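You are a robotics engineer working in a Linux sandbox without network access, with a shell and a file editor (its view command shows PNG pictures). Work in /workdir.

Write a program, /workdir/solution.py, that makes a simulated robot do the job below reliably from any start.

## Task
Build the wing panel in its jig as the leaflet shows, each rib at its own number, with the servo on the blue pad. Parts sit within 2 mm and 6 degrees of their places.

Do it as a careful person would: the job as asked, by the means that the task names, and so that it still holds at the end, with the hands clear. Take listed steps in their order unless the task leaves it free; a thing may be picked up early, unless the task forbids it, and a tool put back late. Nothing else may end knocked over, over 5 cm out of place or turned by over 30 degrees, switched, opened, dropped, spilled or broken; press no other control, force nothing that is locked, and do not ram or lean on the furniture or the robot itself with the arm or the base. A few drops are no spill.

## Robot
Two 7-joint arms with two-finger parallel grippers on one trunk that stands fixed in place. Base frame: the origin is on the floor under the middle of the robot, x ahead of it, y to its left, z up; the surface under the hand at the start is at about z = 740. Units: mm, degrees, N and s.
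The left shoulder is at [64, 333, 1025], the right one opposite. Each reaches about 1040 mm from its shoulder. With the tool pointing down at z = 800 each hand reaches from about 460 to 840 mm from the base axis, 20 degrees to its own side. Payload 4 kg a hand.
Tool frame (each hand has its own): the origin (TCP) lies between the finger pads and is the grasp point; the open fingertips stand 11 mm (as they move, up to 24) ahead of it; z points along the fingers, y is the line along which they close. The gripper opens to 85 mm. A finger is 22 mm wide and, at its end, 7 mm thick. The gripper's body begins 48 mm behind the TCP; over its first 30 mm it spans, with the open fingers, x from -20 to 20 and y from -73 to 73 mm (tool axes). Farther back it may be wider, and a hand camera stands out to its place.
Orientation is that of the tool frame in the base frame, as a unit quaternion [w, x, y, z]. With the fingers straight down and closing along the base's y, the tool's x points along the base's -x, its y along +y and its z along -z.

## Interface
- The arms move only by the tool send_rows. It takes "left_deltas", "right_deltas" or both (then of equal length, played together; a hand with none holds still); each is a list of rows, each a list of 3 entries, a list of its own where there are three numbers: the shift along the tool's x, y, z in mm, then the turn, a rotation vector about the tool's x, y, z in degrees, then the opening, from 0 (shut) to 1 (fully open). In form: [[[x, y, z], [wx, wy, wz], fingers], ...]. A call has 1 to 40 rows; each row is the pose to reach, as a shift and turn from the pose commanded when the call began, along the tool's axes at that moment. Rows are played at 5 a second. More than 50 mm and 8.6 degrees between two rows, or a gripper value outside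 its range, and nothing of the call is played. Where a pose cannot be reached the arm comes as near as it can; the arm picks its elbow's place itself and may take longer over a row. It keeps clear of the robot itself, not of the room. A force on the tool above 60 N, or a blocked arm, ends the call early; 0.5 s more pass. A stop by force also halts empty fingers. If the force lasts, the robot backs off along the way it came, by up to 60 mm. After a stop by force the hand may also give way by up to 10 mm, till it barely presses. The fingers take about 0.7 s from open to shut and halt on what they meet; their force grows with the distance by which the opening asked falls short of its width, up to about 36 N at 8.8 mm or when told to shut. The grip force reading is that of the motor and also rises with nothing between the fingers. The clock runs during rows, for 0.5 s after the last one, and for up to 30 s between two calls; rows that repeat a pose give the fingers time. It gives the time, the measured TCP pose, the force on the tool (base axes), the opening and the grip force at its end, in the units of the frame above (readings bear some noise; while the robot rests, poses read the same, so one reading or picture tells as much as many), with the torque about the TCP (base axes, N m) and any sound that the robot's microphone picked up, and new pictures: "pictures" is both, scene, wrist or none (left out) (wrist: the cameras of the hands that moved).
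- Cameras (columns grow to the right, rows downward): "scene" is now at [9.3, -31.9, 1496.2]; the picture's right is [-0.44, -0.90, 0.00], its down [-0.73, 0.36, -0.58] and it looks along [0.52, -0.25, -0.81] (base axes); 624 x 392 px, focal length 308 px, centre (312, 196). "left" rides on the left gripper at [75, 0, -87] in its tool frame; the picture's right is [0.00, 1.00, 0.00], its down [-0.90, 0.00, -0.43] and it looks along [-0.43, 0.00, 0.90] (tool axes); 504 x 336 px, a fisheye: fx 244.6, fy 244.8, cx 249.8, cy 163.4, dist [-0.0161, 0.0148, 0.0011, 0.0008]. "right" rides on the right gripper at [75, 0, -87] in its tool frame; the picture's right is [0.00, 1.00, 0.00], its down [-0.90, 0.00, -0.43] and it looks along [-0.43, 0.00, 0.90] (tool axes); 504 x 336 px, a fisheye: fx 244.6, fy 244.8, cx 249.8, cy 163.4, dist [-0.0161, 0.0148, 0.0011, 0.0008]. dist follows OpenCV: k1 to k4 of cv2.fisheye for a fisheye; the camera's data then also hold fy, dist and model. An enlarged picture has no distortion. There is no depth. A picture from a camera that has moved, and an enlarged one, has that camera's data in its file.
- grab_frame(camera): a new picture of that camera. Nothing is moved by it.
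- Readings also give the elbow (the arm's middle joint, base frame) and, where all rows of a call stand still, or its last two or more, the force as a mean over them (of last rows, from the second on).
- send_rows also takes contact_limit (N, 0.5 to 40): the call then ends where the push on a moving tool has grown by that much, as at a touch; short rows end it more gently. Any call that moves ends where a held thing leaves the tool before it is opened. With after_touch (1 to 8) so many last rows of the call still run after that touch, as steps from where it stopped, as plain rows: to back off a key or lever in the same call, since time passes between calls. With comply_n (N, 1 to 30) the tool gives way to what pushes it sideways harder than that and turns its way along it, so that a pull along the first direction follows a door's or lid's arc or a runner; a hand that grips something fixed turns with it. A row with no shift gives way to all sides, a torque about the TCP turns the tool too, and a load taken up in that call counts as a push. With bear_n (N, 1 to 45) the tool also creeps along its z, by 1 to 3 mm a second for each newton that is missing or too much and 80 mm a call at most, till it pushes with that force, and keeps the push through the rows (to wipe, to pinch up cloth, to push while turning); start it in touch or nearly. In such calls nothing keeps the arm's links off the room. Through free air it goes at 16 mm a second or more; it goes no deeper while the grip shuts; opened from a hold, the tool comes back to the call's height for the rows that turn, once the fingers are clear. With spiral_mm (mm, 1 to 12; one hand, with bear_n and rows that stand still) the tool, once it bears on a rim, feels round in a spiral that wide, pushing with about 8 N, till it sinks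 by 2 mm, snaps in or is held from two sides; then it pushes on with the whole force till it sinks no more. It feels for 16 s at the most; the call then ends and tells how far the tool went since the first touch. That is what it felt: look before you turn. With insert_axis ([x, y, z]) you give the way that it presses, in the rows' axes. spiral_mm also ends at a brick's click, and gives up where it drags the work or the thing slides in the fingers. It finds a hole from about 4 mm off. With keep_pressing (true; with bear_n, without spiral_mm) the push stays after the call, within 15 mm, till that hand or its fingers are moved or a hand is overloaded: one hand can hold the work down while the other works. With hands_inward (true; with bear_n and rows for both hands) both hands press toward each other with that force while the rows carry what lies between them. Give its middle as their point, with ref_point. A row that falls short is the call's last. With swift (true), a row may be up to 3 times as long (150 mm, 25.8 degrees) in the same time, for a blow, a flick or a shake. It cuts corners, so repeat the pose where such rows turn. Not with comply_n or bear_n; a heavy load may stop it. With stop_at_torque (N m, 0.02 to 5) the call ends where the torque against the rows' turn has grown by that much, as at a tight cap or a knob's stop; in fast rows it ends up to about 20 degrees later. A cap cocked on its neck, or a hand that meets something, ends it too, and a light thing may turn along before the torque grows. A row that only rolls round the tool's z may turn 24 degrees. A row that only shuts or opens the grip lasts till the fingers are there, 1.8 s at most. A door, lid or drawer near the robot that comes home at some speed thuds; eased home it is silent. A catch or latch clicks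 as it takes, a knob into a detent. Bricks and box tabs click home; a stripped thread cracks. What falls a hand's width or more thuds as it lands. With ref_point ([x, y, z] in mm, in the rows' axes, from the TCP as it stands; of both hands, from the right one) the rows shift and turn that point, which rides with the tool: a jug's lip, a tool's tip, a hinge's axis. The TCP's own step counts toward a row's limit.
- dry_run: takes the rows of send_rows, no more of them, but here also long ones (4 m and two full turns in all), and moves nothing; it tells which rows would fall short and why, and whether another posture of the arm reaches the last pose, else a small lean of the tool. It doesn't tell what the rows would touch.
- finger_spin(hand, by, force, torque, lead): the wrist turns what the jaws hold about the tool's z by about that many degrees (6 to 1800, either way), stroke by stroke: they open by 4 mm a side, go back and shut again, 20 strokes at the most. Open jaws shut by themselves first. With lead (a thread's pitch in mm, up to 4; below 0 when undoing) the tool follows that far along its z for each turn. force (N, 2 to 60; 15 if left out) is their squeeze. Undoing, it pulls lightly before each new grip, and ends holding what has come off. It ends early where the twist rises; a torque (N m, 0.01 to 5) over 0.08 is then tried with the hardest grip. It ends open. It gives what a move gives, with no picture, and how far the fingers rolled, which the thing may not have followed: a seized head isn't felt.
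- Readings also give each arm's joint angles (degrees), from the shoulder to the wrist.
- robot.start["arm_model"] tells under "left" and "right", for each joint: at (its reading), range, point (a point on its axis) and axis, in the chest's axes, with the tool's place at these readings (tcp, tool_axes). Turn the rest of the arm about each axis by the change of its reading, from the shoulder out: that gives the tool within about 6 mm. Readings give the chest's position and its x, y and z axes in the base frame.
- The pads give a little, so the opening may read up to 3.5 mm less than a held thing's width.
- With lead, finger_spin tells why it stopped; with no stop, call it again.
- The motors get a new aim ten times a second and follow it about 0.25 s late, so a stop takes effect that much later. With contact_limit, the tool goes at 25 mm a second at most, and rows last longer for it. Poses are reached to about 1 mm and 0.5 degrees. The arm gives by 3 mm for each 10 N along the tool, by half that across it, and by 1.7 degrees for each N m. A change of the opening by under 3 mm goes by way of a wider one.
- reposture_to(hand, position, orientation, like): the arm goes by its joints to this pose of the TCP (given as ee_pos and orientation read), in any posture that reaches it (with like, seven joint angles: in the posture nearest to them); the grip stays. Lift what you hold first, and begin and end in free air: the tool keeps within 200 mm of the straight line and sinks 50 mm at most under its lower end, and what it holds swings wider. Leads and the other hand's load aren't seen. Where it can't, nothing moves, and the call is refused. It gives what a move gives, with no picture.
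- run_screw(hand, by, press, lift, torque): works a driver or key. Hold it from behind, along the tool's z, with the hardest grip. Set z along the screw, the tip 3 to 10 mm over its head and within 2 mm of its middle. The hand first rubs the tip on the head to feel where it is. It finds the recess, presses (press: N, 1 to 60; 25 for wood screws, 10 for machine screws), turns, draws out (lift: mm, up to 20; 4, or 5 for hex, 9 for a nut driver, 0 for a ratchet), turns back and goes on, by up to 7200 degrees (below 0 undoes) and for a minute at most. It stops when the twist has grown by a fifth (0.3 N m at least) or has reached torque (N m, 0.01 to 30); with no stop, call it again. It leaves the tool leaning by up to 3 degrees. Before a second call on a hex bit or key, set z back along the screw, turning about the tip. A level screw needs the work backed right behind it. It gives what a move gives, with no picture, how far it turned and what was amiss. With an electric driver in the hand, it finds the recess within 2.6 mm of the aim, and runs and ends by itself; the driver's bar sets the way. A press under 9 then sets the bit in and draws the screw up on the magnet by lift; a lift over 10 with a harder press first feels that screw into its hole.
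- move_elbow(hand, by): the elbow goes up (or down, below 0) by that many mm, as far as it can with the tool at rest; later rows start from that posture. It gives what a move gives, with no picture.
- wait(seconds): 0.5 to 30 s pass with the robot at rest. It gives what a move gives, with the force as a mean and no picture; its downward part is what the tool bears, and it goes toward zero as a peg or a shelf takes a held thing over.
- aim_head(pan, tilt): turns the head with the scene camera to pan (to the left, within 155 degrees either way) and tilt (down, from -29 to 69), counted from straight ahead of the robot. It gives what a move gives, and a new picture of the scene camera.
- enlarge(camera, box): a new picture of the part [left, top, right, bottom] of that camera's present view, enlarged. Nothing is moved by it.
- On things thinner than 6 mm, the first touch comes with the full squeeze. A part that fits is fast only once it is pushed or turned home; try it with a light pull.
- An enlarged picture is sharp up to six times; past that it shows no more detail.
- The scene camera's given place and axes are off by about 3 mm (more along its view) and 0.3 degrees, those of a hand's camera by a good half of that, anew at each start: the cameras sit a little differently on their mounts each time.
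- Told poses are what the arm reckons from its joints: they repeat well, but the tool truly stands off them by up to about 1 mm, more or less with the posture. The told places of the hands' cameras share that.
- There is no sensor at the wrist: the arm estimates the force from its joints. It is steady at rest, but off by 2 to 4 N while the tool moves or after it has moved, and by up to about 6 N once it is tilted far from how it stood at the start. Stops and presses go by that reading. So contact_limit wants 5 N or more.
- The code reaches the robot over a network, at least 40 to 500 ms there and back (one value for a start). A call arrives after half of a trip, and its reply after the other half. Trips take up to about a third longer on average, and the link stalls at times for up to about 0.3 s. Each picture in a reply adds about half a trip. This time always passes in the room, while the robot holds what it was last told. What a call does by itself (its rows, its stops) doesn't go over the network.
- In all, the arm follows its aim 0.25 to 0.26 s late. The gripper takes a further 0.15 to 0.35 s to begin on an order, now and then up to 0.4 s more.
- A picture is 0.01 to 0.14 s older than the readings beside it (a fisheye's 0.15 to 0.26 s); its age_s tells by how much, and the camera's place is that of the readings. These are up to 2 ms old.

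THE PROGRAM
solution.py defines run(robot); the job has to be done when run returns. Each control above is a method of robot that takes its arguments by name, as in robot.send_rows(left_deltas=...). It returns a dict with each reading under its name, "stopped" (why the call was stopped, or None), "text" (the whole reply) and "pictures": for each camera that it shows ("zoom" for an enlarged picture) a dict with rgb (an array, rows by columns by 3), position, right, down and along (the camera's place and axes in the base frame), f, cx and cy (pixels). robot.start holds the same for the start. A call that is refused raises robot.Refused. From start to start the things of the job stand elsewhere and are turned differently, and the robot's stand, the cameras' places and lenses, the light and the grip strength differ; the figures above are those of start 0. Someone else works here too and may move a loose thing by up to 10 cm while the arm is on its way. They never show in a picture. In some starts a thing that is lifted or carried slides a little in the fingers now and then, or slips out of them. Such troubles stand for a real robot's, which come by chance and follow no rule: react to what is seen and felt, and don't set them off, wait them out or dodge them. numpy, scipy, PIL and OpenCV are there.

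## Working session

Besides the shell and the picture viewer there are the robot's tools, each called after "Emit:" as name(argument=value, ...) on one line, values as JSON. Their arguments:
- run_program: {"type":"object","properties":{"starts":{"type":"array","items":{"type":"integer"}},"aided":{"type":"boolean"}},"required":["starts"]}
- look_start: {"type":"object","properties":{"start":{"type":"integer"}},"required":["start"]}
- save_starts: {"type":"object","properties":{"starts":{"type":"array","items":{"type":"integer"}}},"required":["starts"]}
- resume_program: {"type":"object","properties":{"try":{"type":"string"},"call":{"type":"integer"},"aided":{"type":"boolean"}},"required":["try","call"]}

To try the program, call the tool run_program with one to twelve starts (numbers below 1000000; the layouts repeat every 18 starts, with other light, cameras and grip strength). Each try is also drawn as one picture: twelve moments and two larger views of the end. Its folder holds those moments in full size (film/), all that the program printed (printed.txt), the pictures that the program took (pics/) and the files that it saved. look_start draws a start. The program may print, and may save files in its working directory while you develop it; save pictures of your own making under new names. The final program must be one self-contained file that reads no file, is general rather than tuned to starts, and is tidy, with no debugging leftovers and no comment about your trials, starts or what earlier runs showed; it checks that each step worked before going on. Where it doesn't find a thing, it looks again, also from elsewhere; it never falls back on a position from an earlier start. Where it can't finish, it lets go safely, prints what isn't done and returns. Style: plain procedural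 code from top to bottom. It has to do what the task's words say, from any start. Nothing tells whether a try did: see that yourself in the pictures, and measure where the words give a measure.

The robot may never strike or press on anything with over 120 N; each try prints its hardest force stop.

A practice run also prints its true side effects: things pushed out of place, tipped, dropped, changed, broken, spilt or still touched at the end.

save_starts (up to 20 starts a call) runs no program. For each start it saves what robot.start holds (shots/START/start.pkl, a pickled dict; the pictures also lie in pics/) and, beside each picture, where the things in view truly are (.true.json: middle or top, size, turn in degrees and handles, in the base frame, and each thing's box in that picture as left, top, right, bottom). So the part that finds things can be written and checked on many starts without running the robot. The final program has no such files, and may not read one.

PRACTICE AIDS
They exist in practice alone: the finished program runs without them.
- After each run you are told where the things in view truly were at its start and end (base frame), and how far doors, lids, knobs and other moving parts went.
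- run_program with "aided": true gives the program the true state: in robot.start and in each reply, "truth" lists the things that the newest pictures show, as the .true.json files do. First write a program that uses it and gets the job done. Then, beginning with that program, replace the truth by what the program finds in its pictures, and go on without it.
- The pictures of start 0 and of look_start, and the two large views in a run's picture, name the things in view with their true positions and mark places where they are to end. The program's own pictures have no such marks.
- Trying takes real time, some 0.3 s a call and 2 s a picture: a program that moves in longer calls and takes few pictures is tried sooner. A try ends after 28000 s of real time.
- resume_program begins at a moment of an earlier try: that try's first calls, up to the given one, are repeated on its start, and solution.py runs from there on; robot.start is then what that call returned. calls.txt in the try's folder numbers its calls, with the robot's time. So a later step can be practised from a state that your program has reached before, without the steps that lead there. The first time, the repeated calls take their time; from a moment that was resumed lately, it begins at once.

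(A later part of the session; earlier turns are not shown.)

```bash
cd /workdir; ls; wc -l src/*.py dev/*.py; cat src/a_head.py src/b_shapes.py
```

```text
dev
pics
runs
shots
solution.py
src
start0
v
   74 src/a_head.py
  207 src/b_shapes.py
  144 src/c_fit.py
   45 src/d_hand.py
  172 src/e_motion.py
  136 src/f_look.py
  228 src/g_search.py
  222 src/h_grasp.py
  113 src/i_seat.py
   97 src/k_run.py
   76 dev/ba.py
    7 dev/build.py
   59 dev/lib0.py
   17 dev/mont.py
   51 dev/off.py
    5 dev/show.py
   23 dev/t1.py
   37 dev/t2.py
   75 dev/t_mech.py
   60 dev/tail.py
   32 dev/tools.py
 1880 total
"""Builds the wing panel in its jig.

The right hand fetches and sets the parts; the left hand's camera watches from the side.
Every pose is measured by fitting the edges of a model of the thing to the pictures.
Poses are 4 x 4 matrices in the base frame; lengths are in mm and angles in degrees.
"""
import cv2
import numpy as np
from scipy.ndimage import gaussian_filter1d
from scipy.optimize import least_squares
from scipy.spatial import cKDTree
from scipy.spatial.transform import Rotation

RANDOM = np.random.default_rng(0)
UP = np.array([0.0, 0.0, 1.0])
CORNERS = np.indices((2, 2, 2)).reshape(3, -1).T


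# ---------------------------------------------------------------- poses

def shift(x, y=None, z=None):
    pose = np.eye(4)
    pose[:3, 3] = x if y is None else (x, y, z)
    return pose


def spin(vector):
    pose = np.eye(4)
    pose[:3, :3] = Rotation.from_rotvec(np.array(vector, float), degrees=True).as_matrix()
    return pose


def roll(angle):
    return spin([angle, 0, 0])


def pitch(angle):
    return spin([0, angle, 0])


def yaw(angle):
    return spin([0, 0, angle])


def inverse(pose):
    return np.linalg.inv(pose)


def apply(pose, points):
    return np.asarray(points, float) @ pose[:3, :3].T + pose[:3, 3]


def turn_of(pose):
    return Rotation.from_matrix(pose[:3, :3]).as_rotvec(degrees=True)


def nudge(step, pivot):
    """The motion that turns about pivot by step[3:] and then shifts by step[:3]."""
    return shift(pivot + step[:3]) @ spin(step[3:]) @ shift(-pivot)


def length(vectors):
    return np.linalg.norm(vectors, axis=-1)


def unit(vectors):
    return vectors / (length(vectors)[..., None] + 1e-12)


def spread(shifts, turns, pose=np.eye(4)):
    """Covariance of a pose that is unsure by so much along and about the axes of pose."""
    axes = np.kron(np.eye(2), pose[:3, :3])
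    return axes @ np.diag(np.r_[np.ones(3) * shifts, np.ones(3) * turns] ** 2) @ axes.T


# ---------------------------------------------------------------- shapes

def prism(outline, axis, low, high, pose=np.eye(4)):
    """A solid: an outline in two of the axes, drawn out from low to high along the third."""
    outline = np.array(outline, np.float32)
    if cv2.contourArea(outline, True) < 0:
        outline = outline[::-1]
    corner = outline.min(0)
    size = np.ceil(np.ptp(outline, axis=0) * 4).astype(int) + 1
    filled = np.zeros(size[::-1], np.uint8)
    cv2.fillPoly(filled, [np.round((outline - corner) * 4).astype(np.int32)], 1)
    return dict(outline=outline.astype(float), axis=axis, pose=pose, filled=filled,
                low=np.insert(corner, axis, low), high=np.insert(outline.max(0), axis, high))


def block(x, y, z, pose=np.eye(4)):
    """A solid box between the pairs of limits x, y and z."""
    low, high = np.sort([x, y, z], axis=1).T.astype(float)
    outline = np.array([[low[0], low[1]], [high[0], low[1]], [high[0], high[1]], [low[0], high[1]]])
    return dict(outline=outline, axis=2, pose=pose, filled=None, low=low, high=high)


def edge_points(solid, spacing):
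    """Rows of point, way along the edge and the normals of the two faces that meet there."""
    axis, outline = solid['axis'], solid['outline']
    ends = solid['low'][axis], solid['high'][axis]
    sides = np.roll(outline, -1, 0) - outline
    normals = np.insert(unit(sides[:, ::-1] * [1, -1]), axis, 0, 1)
    edges = []
    for i, (corner, side) in enumerate(zip(outline, sides)):
        for end, sign in zip(ends, (-1, 1)):
            edges.append((np.insert(corner, axis, end), np.insert(side, axis, 0),
                          normals[i], sign * np.eye(3)[axis]))
        if normals[i - 1] @ np.insert(side, axis, 0) < 0:
            edges.append((np.insert(corner, axis, ends[0]), (ends[1] - ends[0]) * np.eye(3)[axis],
                          normals[i - 1], normals[i]))
    rows = []
    for start, way, first, second in edges:
        count = max(2, round(length(way) / spacing)) if length(way) > 2.4 else 0
        rows += [[start + way * (i + 1) / (count + 1), way / (count + 1), first, second] for i in range(count)]
    rows = np.array(rows) @ solid['pose'][:3, :3].T
    rows[:, 0] += solid['pose'][:3, 3]
    return rows


def within(solid, points):
    """Whether points, given in the solid's own axes, lie inside its outline."""
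    if solid['filled'] is None:
        return np.ones(points.shape[:-1], bool)
    cells = np.round(np.delete(points - solid['low'], solid['axis'], -1) * 4).astype(int)
    cells = np.clip(cells, 0, np.array(solid['filled'].shape[::-1]) - 1)
    return solid['filled'][cells[..., 1], cells[..., 0]] > 0


def core_points(solid):
    """Points along the middle of a solid."""
    size = solid['high'] - solid['low']
    counts = np.maximum(1, np.round(size / 5)).astype(int)
    steps = [low + (np.arange(n) + 0.5) * extent / n for low, extent, n in zip(solid['low'], size, counts)]
    points = np.stack(np.meshgrid(*steps), -1).reshape(-1, 3)
    inner = [within(solid, points + offset) for offset in np.r_[np.eye(3), -np.eye(3)]]
    return apply(solid['pose'], points[np.all(inner, 0)])


def body(name, solids, spacing=4.0, **more):
    edges = np.concatenate([edge_points(solid, spacing) for solid in solids])
    size = np.ptp(edges[:, 0], axis=0)
    return dict(name=name, solids=solids, edges=edges, size=size, pose=None, **more)


def notch(middle, width, rim, floor, chamfer=0.8):
    """The outline of a notch with a lead-in, from left to right."""
    lead = rim + np.sign(floor - rim) * min(2.0, abs(floor - rim) / 2)
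    half = [(-width / 2 - chamfer, rim), (-width / 2, lead), (-width / 2, floor)]
    return [(middle + x, z) for x, z in half + [(-x, z) for x, z in half[::-1]]]


# ---------------------------------------------------------------- the kit, as drawn
# Jig axes: the origin is on the board where station 5 crosses the dark comb; x runs along
# the ribs towards their tails and y towards station 1. A part's origin is the middle of
# its bounding box, with x along it and z up as it sits in the jig.

SPAN = 344.0
STATIONS = 152.0 - 38.0 * np.arange(9)
SEAT, MAT, TABLE = 10.0, -18.0, -27.0
NOSE = -42.0
RED_LINE, LEADING_LINE, TRAILING_LINE = 52.0, -46.45, 113.85
SWEEP = np.degrees(np.arctan2(6, 38))
PAD = shift(26.5, 19, 12)
STAND = shift(-130, 100, MAT)
RIB_RACK = {3: (102, 265), 1: (102, 305), 4: (102, 345), 2: (102, 385),
            8: (-82, 245), 6: (-82, 285), 9: (-82, 325), 5: (-82, 365), 7: (-82, 405)}
BOARD = block((-74.6, 174.6), (-194.5, 194.5), (MAT, 0))
GROUND = [BOARD, block((-160, 200), (-435, 435), (TABLE, MAT)), block((-200, 500), (-1000, 450), (-100, TABLE))]
KEEP_OUT = np.array([[(232, -300, TABLE), (-300, 480, TABLE)], [(600, 370, 260), (600, 900, 110)]])
END_FOR_END = [np.eye(4), yaw(180)]
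ANY_SIDE_UP = [turn @ roll(angle) for turn in END_FOR_END for angle in (0, 90, 180, 270)]


def make_part(name, kind, colour, solids, place, rack, alike=(np.eye(4),)):
    """place and rack are the poses of the middle of the part's underside, in jig axes."""
    part = body(name, solids, kind=kind, colour=colour, alike=alike)
    half = shift(0, 0, part['size'][2] / 2)
    part.update(place=place @ half, rack=rack @ half, core=core_points(solids[0]),
                handle=edge_points(solids[0], 2)[:, 0], bite=11.0)
    return part


def make_strip(name, kind, colour, section, line, floor, rack_y, alike=(np.eye(4),), sweep=0.0):
    section = np.array(section, float)
    solid = prism(section - (section.min(0) + section.max(0)) / 2, 0, -SPAN / 2, SPAN / 2)
    return make_part(name, kind, colour, [solid], shift(line, 0, floor) @ yaw(90 - sweep),
                     shift(20, rack_y, -6), alike)


def make_square(name, colour, side, line, floor, rack_y):
    section = [(0, 0), (side, 0), (side, side), (0, side)]
    return make_strip(name, 'top', colour, section, line, floor, rack_y, ANY_SIDE_UP)


def make_comb(name, colour, width, height, depth, line, rack_y):
    top = [point for y in STATIONS[::-1] for point in notch(y, 3.6, height, height - depth)]
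    outline = [(-SPAN / 2, 0), (-SPAN / 2, height)] + top + [(SPAN / 2, height), (SPAN / 2, 0)]
    solid = prism(np.array(outline) - [0, height / 2], 1, -width / 2, width / 2)
    return make_part(name, 'comb', colour, [solid], shift(line, 0, SEAT) @ yaw(90),
                     shift(20, rack_y, -6), END_FOR_END)


def make_rib(number):
    chord = 176.0 - 6 * number
    top = [(0, 9), (3, 11.6), (7, 14.2), (11.5, 16.2), (16.2, 17.8), (17, 14), (21.4, 14), (22.2, 19.1), (30, 20.5)]
    top += notch(42, 5.5, 21, 16) + [(55, 20.8)] + notch(66, 4.5, 20.2, 16)
    tail = [(62 + t * (chord - 62), 20.4 - 15.4 * t ** 1.47) for t in (0.3, 0.5, 0.75, 1)] + [(chord, 0)]
    bottom = [(0, 0)] + notch(42, 5.5, 0, 6) + notch(94, 3.5, 0, 4.5)
    solid = prism(np.array(top + tail + bottom[::-1]) - [chord / 2, 10.5], 1, -1.5, 1.5)
    return make_part(f'rib {number}', 'rib', 'ply', [solid], shift(NOSE + chord / 2, STATIONS[number - 1], SEAT),
                     shift(*RIB_RACK[number], -10))


def make_servo():
    """A tray with the servo's body on it; the fingers take the body alone."""
    solids = [block((-16.7, 16.7), (-23.1, 23.1), (-5.65, -3.35)), block((-10.7, 10.7), (-8.1, 8.1), (-3.35, 5.65))]
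    servo = make_part('servo', 'servo', 'blue', solids, PAD @ yaw(90), STAND @ shift(0, 0, 8), END_FOR_END)
    servo.update(core=core_points(solids[1]), handle=edge_points(solids[1], 2)[:, 0], bite=6.0)
    return servo


def make_steps():
    """The parts, grouped and ordered as in the leaflet."""
    leading = [(-4, 0), (2.5, 0), (4, 3.5), (2, 7), (-4, 9)]
    trailing = [(-9, 0), (9, 0), (9, 5), (-9, 2)]
    return [
        [make_comb('dark comb', 'walnut', 5, 13, 7, 0, -263), make_comb('red comb', 'red', 3, 9, 4.5, RED_LINE, -292)],
        [make_strip('leading edge', 'edge', 'balsa', leading, LEADING_LINE, SEAT, -232),
         make_strip('trailing edge', 'edge', 'balsa', trailing, TRAILING_LINE, SEAT, -328, sweep=SWEEP)],
        [make_rib(number) for number in (1, 2, 3, 4, 5)],
        [make_rib(number) for number in (6, 7, 8, 9)],
        [make_servo()],
        [make_square('carbon spar', 'carbon', 5, 0, SEAT + 16, -364)],
        [make_square('front stringer', 'spruce', 4, NOSE + 19.2, SEAT + 14, -393),
         make_square('rear stringer', 'spruce', 4, NOSE + 66, SEAT + 16, -422)]]


def make_holders():
    """The orange holders as blocks, their outer edges and their middles."""
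    blocks, corners, middles = [], [], []
    for line, width, top, sweep in ((LEADING_LINE, 8, 15, 0), (0, 5, 17, 0), (RED_LINE, 3, 16, 0),
                                    (TRAILING_LINE, 18, 15, SWEEP)):
        for end in (0, 180):
            pose = shift(line, 0, 0) @ yaw(end - sweep)
            outer, inner = width / 2 + 3.7, width / 2 + 1.2
            blocks += [block((-outer, outer), (160, 175.7), (0, SEAT), pose),
                       block((-outer, outer), (173.2, 175.7), (SEAT, top), pose),
                       block((inner, outer), (160, 173.2), (SEAT, top), pose),
                       block((-inner, -outer), (160, 173.2), (SEAT, top), pose)]
            edges = edge_points(block((-outer, outer), (160, 175.7), (0, top), pose), 4)
            x, y, z = apply(inverse(pose), edges[:, 0]).T
            corners.append(edges[(z > 0.1) & ((y > 160.1) | (np.abs(x) > outer - 0.1))])
            middles.append(apply(pose, [0, 168, top]))
    return blocks, corners, middles


def make_rests(parts):
    """The little blocks on the mat on which the parts are laid out."""
    rests = [block((-10, 10), (-12, 12), (0, 8), STAND)]
    for part in parts:
        span, width, height = part['size']
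        foot = part['rack'] @ shift(0, 0, -height / 2)
        spots = {'servo': (), 'rib': (30 - span / 2, 108 - span / 2)}.get(part['kind'], (-135, 135))
        rests += [block((x - 5.5, x + 5.5), (-width / 2 - 4.7, width / 2 + 4.7),
                        (MAT - foot[2, 3], 5 if part['kind'] == 'rib' else 3), foot) for x in spots]
    return rests


def make_jig(parts):
    """The board with its printed station lines, the holders, the pad and the rests."""
    rim = edge_points(BOARD, 8)
    lines = [[(x, y, 0), (3, 0, 0), UP, UP] for y in STATIONS for x in np.arange(-38, 101 + y * 6 / 38, 8)]
    holders, corners, middles = make_holders()
    pad = block((-18, 18), (-12, 12), (-PAD[2, 3], 0), PAD)
    jig = body('jig', [BOARD, pad] + holders + make_rests(parts), holders=middles)
    sides = [block((x, x), (-194.5, 194.5), (MAT, 0)) for x in (-74.6, 174.6)]
    sides += [block((-74.6, 174.6), (y, y), (MAT, 0)) for y in (-194.5, 194.5)]
    jig.update(posts=jig['edges'][:, 0], masks=sides + jig['solids'][1:],
               edges=np.concatenate([rim[rim[:, 0, 2] > -0.1], np.array(lines, float)] + corners))
    return jig
```

```bash
cd /workdir; cat src/c_fit.py src/d_hand.py src/e_motion.py
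```

```text
# ---------------------------------------------------------------- pictures and edge fitting

def project(view, points):
    local = (points - view['pose'][:3, 3]) @ view['pose'][:3, :3]
    radius = length(local[..., :2]) + 1e-9
    if view['dist'] is None:
        scale = 1 / np.maximum(local[..., 2], 1e-3)
    else:
        angle = np.arctan2(radius, local[..., 2])
        scale = angle * np.polyval(np.r_[view['dist'][::-1], 1], angle ** 2) / radius
    return view['centre'] + view['focal'] * local[..., :2] * scale[..., None]


def in_picture(view, pixels, border=3):
    size = np.array(view['image'].shape[1::-1])
    inside = np.all((pixels > border) & (pixels < size - border), -1)
    return inside if view['dist'] is None else inside & (length(pixels - view['centre']) < 245)


def sample(image, pixels):
    count = pixels.size // 2
    grid = np.resize(np.r_[pixels.ravel() - 0.5, 0, 0].astype(np.float32), (count // 512 + 1, 512, 2))
    values = cv2.remap(image, grid, None, cv2.INTER_LINEAR, borderMode=cv2.BORDER_REPLICATE)
    return values.reshape(-1, *image.shape[2:])[:count].reshape(pixels.shape[:-1] + image.shape[2:])


def hidden(eye, points, things, margin=0.0):
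    """Whether a solid of the things, grown by margin, stands between the eye and each point."""
    covered = np.zeros(len(points), bool)
    for thing in things:
        for solid in thing['solids']:
            back = inverse(thing['pose'] @ solid['pose'])
            start = apply(back, eye)
            ways = apply(back, points) - start + 1e-9
            cuts = (np.array([solid['low'] - margin, solid['high'] + margin])[:, None] - start) / ways
            enter = cuts.min(0).max(1)
            leave = np.minimum(cuts.max(0).min(1), 1 - (0.3 + margin) / length(ways))
            hit = np.nonzero((enter > 0) & (leave > enter) & ~covered)[0]
            depths = enter[hit, None] + (leave - enter)[hit, None] * np.linspace(0, 1, 6)
            covered[hit] = within(solid, start + depths[..., None] * ways[hit, None]).any(1)
    return covered


def visible_edges(view, thing, pose, others):
    """The edge points of the thing that show in the view."""
    edges = thing['edges'] @ pose[:3, :3].T
    edges[:, 0] += pose[:3, 3]
    eye = view['pose'][:3, 3]
    sight = unit(eye - edges[:, 0])
    facing = np.einsum('nij,nj->ni', edges[:, 2:], sight)
    bend = np.sum(edges[:, 2] * edges[:, 3], 1)
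    outline = (facing.max(1) > 0) & (facing.min(1) <= 0)
    crease = (facing.min(1) > 0.1) & (bend < 0.5)
    end_on = np.abs(np.sum(unit(edges[:, 1]) * sight, 1)) > 0.97
    keep = (outline | crease | (bend > 0.99999)) & ~end_on & in_picture(view, project(view, edges[:, 0]))
    keep &= sight @ view['pose'][:3, 2] < -0.2
    edges, outline = edges[keep], outline[keep]
    lifted = edges[:, 0] + 0.4 * unit(edges[:, 2] + edges[:, 3])
    keep = ~hidden(eye, lifted, [dict(thing, pose=pose)]) & ~hidden(eye, lifted, view['hands'], 1.5)
    keep &= ~hidden(eye, lifted, others)
    return edges[keep], outline[keep]


def edge_evidence(view, thing, pose, others, pivot, doubt):
    """For each visible edge point: how a pose step moves it across its edge in the picture,
    and the offsets and strengths of the picture's edges near it."""
    edges, outline = visible_edges(view, thing, pose, others)
    if len(edges) == 0:
        return np.zeros((0, 6)), np.zeros((0, 5)), np.zeros((0, 5)), np.zeros(0, bool)
    points = edges[:, 0]
    pixels = project(view, points)
    slopes = np.stack([project(view, points + 0.1 * axis) - pixels for axis in np.eye(3)], -1) * 10
    along = np.einsum('nij,nj->ni', slopes, edges[:, 1])
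    across = unit(along[:, ::-1] * [1, -1])
    gain = np.einsum('ni,nij->nj', across, slopes)
    outward = np.where(np.sum(gain * (edges[:, 2] + edges[:, 3]), 1) < 0, -1, 1)[:, None]
    across, gain = across * outward, gain * outward
    rates = np.c_[gain, np.radians(np.cross(points - pivot, gain))]
    reach = np.clip(2.5 * np.sqrt(np.sum(rates @ doubt * rates, 1)) + 2, 4, 30)
    offsets = np.arange(-reach.max() - 2, reach.max() + 2, 0.5)
    taps = unit(along) * np.minimum(0.6 * length(along), 1.5)[:, None]
    line = pixels[:, None] + offsets[:, None] * across[:, None]
    colours = sum(sample(view['image'], line + tap * taps[:, None]) for tap in (-1, 0, 1)) / 3
    level = gaussian_filter1d(colours.mean(2), 4, 1) + 25
    strength = length(gaussian_filter1d(colours, 1.3, 1, order=1)) / level
    printed = np.sum(edges[:, 2] * edges[:, 3], 1) > 0.99999
    strength[printed] = 12 * gaussian_filter1d(colours[printed].mean(2), 2.2, 1, order=2) / level[printed]
    before, at, after = strength[:, :-2], strength[:, 1:-1], strength[:, 2:]
    peaks = (at > before) & (at >= after) & (at > 0) & (np.abs(offsets[1:-1]) < reach[:, None])
    peaks &= in_picture(view, line[:, 1:-1], 2)
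    weights = np.where(peaks, at ** 2 / (at ** 2 + 0.035 ** 2), 0)
    places = offsets[1:-1] + 0.25 * (before - after) / np.minimum(before - 2 * at + after, -1e-9)
    best = np.argsort(-weights, 1)[:, :5]
    weights = np.take_along_axis(weights, best, 1) * np.where(outline | printed, 1, 0.5)[:, None]
    return rates, np.take_along_axis(np.clip(places, -99, 99), best, 1), weights, outline | printed


def best_step(rates, places, weights, doubt, centre, search, tries):
    """The pose step that lays the most edge points on edges, from many trial steps at once."""
    stiffness = np.linalg.inv(doubt)
    steps = RANDOM.multivariate_normal(np.zeros(6), search, tries)
    steps[0] = 0
    products = (rates[:, :, None] * rates[:, None, :]).reshape(-1, 36)
    for blur in (3.0, 2.4, 1.9, 1.5, 1.2, 1.0, 0.8, 0.7, 0.6, 0.6)[(0 if tries > 1 else 4):]:
        closeness = weights * np.exp(-0.5 * ((places - (steps @ rates.T)[..., None]) / blur) ** 2)
        total = closeness.sum(2)
        trust = total / (total + 0.25) / (blur ** 2 + 1)
        aims = (closeness * places).sum(2) / (total + 1e-9)
        normal = (trust @ products).reshape(-1, 6, 6) + stiffness
        steps = np.linalg.solve(normal, ((trust * aims) @ rates + stiffness @ centre)[..., None])[..., 0]
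    matches = (weights * np.exp(-0.5 * ((places - (steps @ rates.T)[..., None]) / 0.9) ** 2)).max(2)
    best = np.argmax(matches.sum(1) - np.sum((steps - centre) @ stiffness * (steps - centre), 1))
    return steps[best], matches[best], np.linalg.inv(normal[best])


def reduced(view, pose, doubt):
    """The view at a scale that suits how unsure the pose is."""
    sharpness = view['focal'][0] / length(pose[:3, 3] - view['pose'][:3, 3])
    factor = 2 ** int(np.log2(max(1, sharpness * max(0.45, np.sqrt(np.trace(doubt[:3, :3]) / 3) / 4))))
    if factor > 1 and factor not in view:
        image = cv2.resize(view['image'], None, fx=1 / factor, fy=1 / factor, interpolation=cv2.INTER_AREA)
        view[factor] = dict(image=image, focal=view['focal'] / factor, centre=view['centre'] / factor)
    return {**view, **view.get(factor, {})}


def fit(thing, guess, doubt, views, others, pivot=None, tries=60):
    """Fit the thing's edges to the views. Gives the pose, the share of its outline that was
    found and the covariance that is left."""
    pivot = guess[:3, 3] if pivot is None else pivot
    total, result = np.zeros(6), dict(pose=guess, share=0.0, count=0, doubt=doubt)
    wide = np.trace(doubt[:3, :3]) > 20
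    for narrowing, count in ((1, tries), (12, 12), (100, 1)) if wide else ((1, tries), (25, 1)):
        search = doubt / narrowing
        found = [edge_evidence(reduced(view, guess, search), thing, result['pose'], others, pivot + total[:3], search)
                 for view in views]
        rates, places, weights, outline = (np.concatenate(column) for column in zip(*found))
        if outline.sum() < 8:
            return dict(result, share=0.0, count=0)
        step, matches, left = best_step(rates, places, weights, doubt, -total, search, count)
        result = dict(pose=nudge(step, pivot + total[:3]) @ result['pose'], share=matches[outline].mean(),
                      count=outline.sum(), doubt=left)
        total += step
    return result

# ---------------------------------------------------------------- the hands

BENCH = 740.0
UPPER_ARM, FOREARM, WRIST = 420.0, 314.0, 309.5
CAMERA = np.array([75.0, 0.0, -87.0])


def fingertip(gap):
    """How far the fingertips stand ahead of the TCP at this opening."""
    return np.interp(gap, [0, 10, 34, 60, 85], [24, 23.8, 22.5, 18.5, 11])


def gripper_boxes(gap):
    """Low and high corners of the pads, their backs, knuckles, links, the body and the camera."""
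    tip, half = fingertip(gap), gap / 2
    boxes = [((-20, 20), (-73, 73), (-80, -48)), ((-57, 45), (-45, 45), (-300, -80)), ((62, 100), (-45, 45), (-120, -90))]
    for side in (-1, 1):
        boxes += [((-11, 11), (side * half, side * (half + 6.5)), (tip - 38, tip)),
                  ((-7, 7), (side * half, side * (half + 13.5)), (tip - 38, tip - 5)),
                  ((-14, 14), (side * half, side * (half + 22)), (tip - 50, tip - 36)),
                  ((-18, 18), (side * half * 0.6, side * min(73, half + 46)), (-60, tip - 52))]
    return np.min(boxes, 2), np.max(boxes, 2)


def gripper(pose, gap):
    return dict(pose=pose, solids=[block(*zip(low, high)) for low, high in zip(*gripper_boxes(gap))])


def told_pose(reply, hand):
    pose = shift(reply[hand + '_ee_pos'])
    pose[:3, :3] = Rotation.from_quat(np.roll(reply[hand + '_orientation'], -1)).as_matrix()
    return pose


def make_view(picture, reply):
    pose = shift(picture['position'])
    pose[:3, :3] = Rotation.from_matrix(np.c_[picture['right'], picture['down'], picture['along']]).as_matrix()
    fisheye = picture.get('model') == 'fisheye'
    return dict(image=picture['rgb'].astype(np.float32), pose=pose,
                dist=np.array(picture['dist']) if fisheye else None,
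                focal=np.array([picture['f'], picture['fy'] if fisheye else picture['f']]),
                centre=np.array([picture['cx'], picture['cy']]),
                hands=[gripper(told_pose(reply, hand), reply[hand + '_finger_gap']) for hand in ('left', 'right')])


# ---------------------------------------------------------------- moving
# The cell is a dict with the robot, its last reply, the jig, the parts and each hand's state.

class Setback(Exception):
    """A step went wrong, and the part has to be looked for again."""


def wrap(angle):
    return (angle + 180) % 360 - 180


def bearing(vector):
    return np.degrees(np.arctan2(vector[..., 1], vector[..., 0]))


def pointing(heading, tilt=0.0):
    """The tool with its camera towards heading, tilted that way from straight down."""
    return yaw(heading) @ pitch(-tilt) @ roll(180)


def swing_and_heading(pose):
    swing = unit(np.cross(-UP, pose[:3, 2])) * np.degrees(np.arccos(np.clip(-pose[2, 2], -1, 1)))
    return swing, bearing((spin(-swing) @ pose)[:3, 0])


def wrist(cell, hand, pose):
    """Where the wrist is for a pose of the tool, seen from the shoulder."""
    return pose[:3, 3] - WRIST * pose[:3, 2] - cell[hand]['shoulder']


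def twist(cell, hand, pose):
    """About how far the last joint is turned at a pose of the tool."""
    return wrap(swing_and_heading(pose)[1] - bearing(wrist(cell, hand, pose)))


def reachable(cell, hand, pose):
    offset = wrist(cell, hand, pose)
    span = length(offset)
    if not 255 < span < 716 or offset[0] < 110 or abs(twist(cell, hand, pose)) > 150:
        return False
    droop = np.arccos((span ** 2 + FOREARM ** 2 - UPPER_ARM ** 2) / (2 * span * FOREARM))
    forearm = np.cos(droop) * offset / span - np.sin(droop) * unit(UP - offset * offset[2] / span ** 2)
    return forearm @ pose[:3, 2] > -0.33


def tool_pose(cell, hand):
    return told_pose(cell['reply'], hand)


def finger_gap(cell, hand):
    return cell['reply'][hand + '_finger_gap']


def waypoints(cell, hand, target, step, pivot=(0, 0, 0)):
    """Poses that take the pivot (tool axes) straight to its place at the target, turning the
    way that the last joint allows."""
    start = cell[hand]['aim']
    (swing, heading), (last_swing, last_heading) = swing_and_heading(start), swing_and_heading(target)
    joint = cell['reply'][hand + '_joint angles'][6] * (1 if hand == 'right' else -1)
    turn = wrap(last_heading - heading)
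    if abs(turn) > 20:
        wanted = twist(cell, hand, target) - joint + wrap(bearing(wrist(cell, hand, target))
                                                          - bearing(wrist(cell, hand, start)))
        turn = wanted + wrap(turn - wanted)
    first, last = apply(start, pivot), apply(target, pivot)
    angle = abs(turn) + length(last_swing - swing)
    count = int(max((length(last - first) + np.radians(angle) * length(pivot)) / step, angle / 8)) + 1
    return [shift(first + t * (last - first)) @ spin(swing + t * (last_swing - swing)) @ pointing(heading + t * turn)
            @ shift(-np.array(pivot)) for t in np.arange(1, count + 1) / count]


def play(cell, hand, path, **options):
    """Play a path. The aim is the pose that the arm was last told, drawn towards its readings."""
    arm = cell[hand]
    steps = [inverse(arm['aim']) @ pose for pose in path]
    rows = [[step[:3, 3].tolist(), turn_of(step).tolist(), arm['opening'] / 85] for step in steps]
    cell['reply'] = cell['robot'].send_rows(**{hand + '_deltas': rows}, **options)
    error = inverse(path[-1]) @ tool_pose(cell, hand)
    astray = cell['reply']['stopped'] or length(error[:3, 3]) > 1.8 or length(turn_of(error)) > 0.8
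    share = 1.0 if astray else 0.3
    arm['aim'] = path[-1] @ shift(share * error[:3, 3]) @ spin(share * turn_of(error))
    return cell['reply']['stopped']


def follow(cell, hand, path, **options):
    """Play a path of any length; gives the reason if it was stopped."""
    for first in range(0, len(path), 22):
        stopped = play(cell, hand, path[first:first + 22], **options)
        if stopped:
            return stopped
    return None


def move(cell, hand, target, opening=None, step=40.0, pivot=(0, 0, 0), **options):
    if opening is not None:
        cell[hand]['opening'] = float(np.clip(opening, 0, 85))
    return follow(cell, hand, waypoints(cell, hand, target, step, pivot) + [target] * 2, **options)


def creep(cell, hand, target, limit=8.0):
    """Go slowly to the target. Gives the reason if a touch or a slip has ended the move."""
    return follow(cell, hand, waypoints(cell, hand, target, 2.0), contact_limit=limit)


def set_fingers(cell, hand, opening):
    cell[hand]['opening'] = float(np.clip(opening, 0, 85))
    play(cell, hand, [cell[hand]['aim']] * 4)


def raised(pose, height):
    return shift(0, 0, height) @ pose


def travel(cell, hand, target, opening=None):
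    """Take an empty hand to the target, above all that stands on the bench."""
    level = cell['jig']['pose'][2, 3] + 95
    now = cell[hand]['aim']
    if length(now[:2, 3] - target[:2, 3]) > 5 or length(turn_of(inverse(now) @ target)) > 5:
        if now[2, 3] < level - 10:
            move(cell, hand, raised(now, level - now[2, 3]))
        if target[2, 3] < level - 10:
            move(cell, hand, raised(target, level - target[2, 3]), opening)
    move(cell, hand, target, opening)


def park_left(cell):
    park = shift(420, 480, 1080) @ pointing(-90, 50)
    now = cell['left']['aim']
    if length(now[:3, 3] - park[:3, 3]) > 20 and length(turn_of(inverse(now) @ park)) > 60:
        move(cell, 'left', shift(park[:3, 3] - now[:3, 3]) @ now)
    if length(turn_of(inverse(now) @ park)) + length(now[:3, 3] - park[:3, 3]) > 20:
        move(cell, 'left', park, opening=85)


# ---------------------------------------------------------------- keeping clear

def placed(cell, but=()):
    """The jig and the parts whose pose is known."""
    return [cell['jig']] + [part for part in cell['parts'] if part['pose'] is not None
                            and not any(part is other for other in but)]


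def obstacle_points(things):
    return np.concatenate([apply(thing['pose'], thing.get('posts', thing['edges'][:, 0])) for thing in things])


def ground_height(points):
    """The height of the board, mat or bench under points in jig axes."""
    height = np.full(points.shape[:-1], -1000.0)
    for solid in GROUND[::-1]:
        over = np.all((points[..., :2] > solid['low'][:2]) & (points[..., :2] < solid['high'][:2]), -1)
        height[over] = solid['high'][2]
    return height


def box_distances(lows, highs, points):
    """Distances from points to boxes, below zero inside."""
    beyond = np.maximum(lows[:, None] - points, points - highs[:, None])
    return length(np.maximum(beyond, 0)) + np.minimum(beyond.max(-1), 0)


def clearance(cell, pose, gap, points):
    """The room between the gripper and the points or the zones to keep out of, and its
    height above the ground."""
    lows, highs = gripper_boxes(gap)
    local = apply(inverse(pose), points)
    local = local[np.all(np.abs(local - (10, 0, -60)) < (120, 100, 115), 1)]
    corners = (lows[:, None] + CORNERS * (highs - lows)[:, None]).reshape(-1, 3)
    corners = apply(inverse(cell['jig']['pose']) @ pose, corners)
    room = min(box_distances(lows, highs, local).min(initial=99), box_distances(*KEEP_OUT, corners).min())
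    return room, np.min(corners[:, 2] - ground_height(corners))
```

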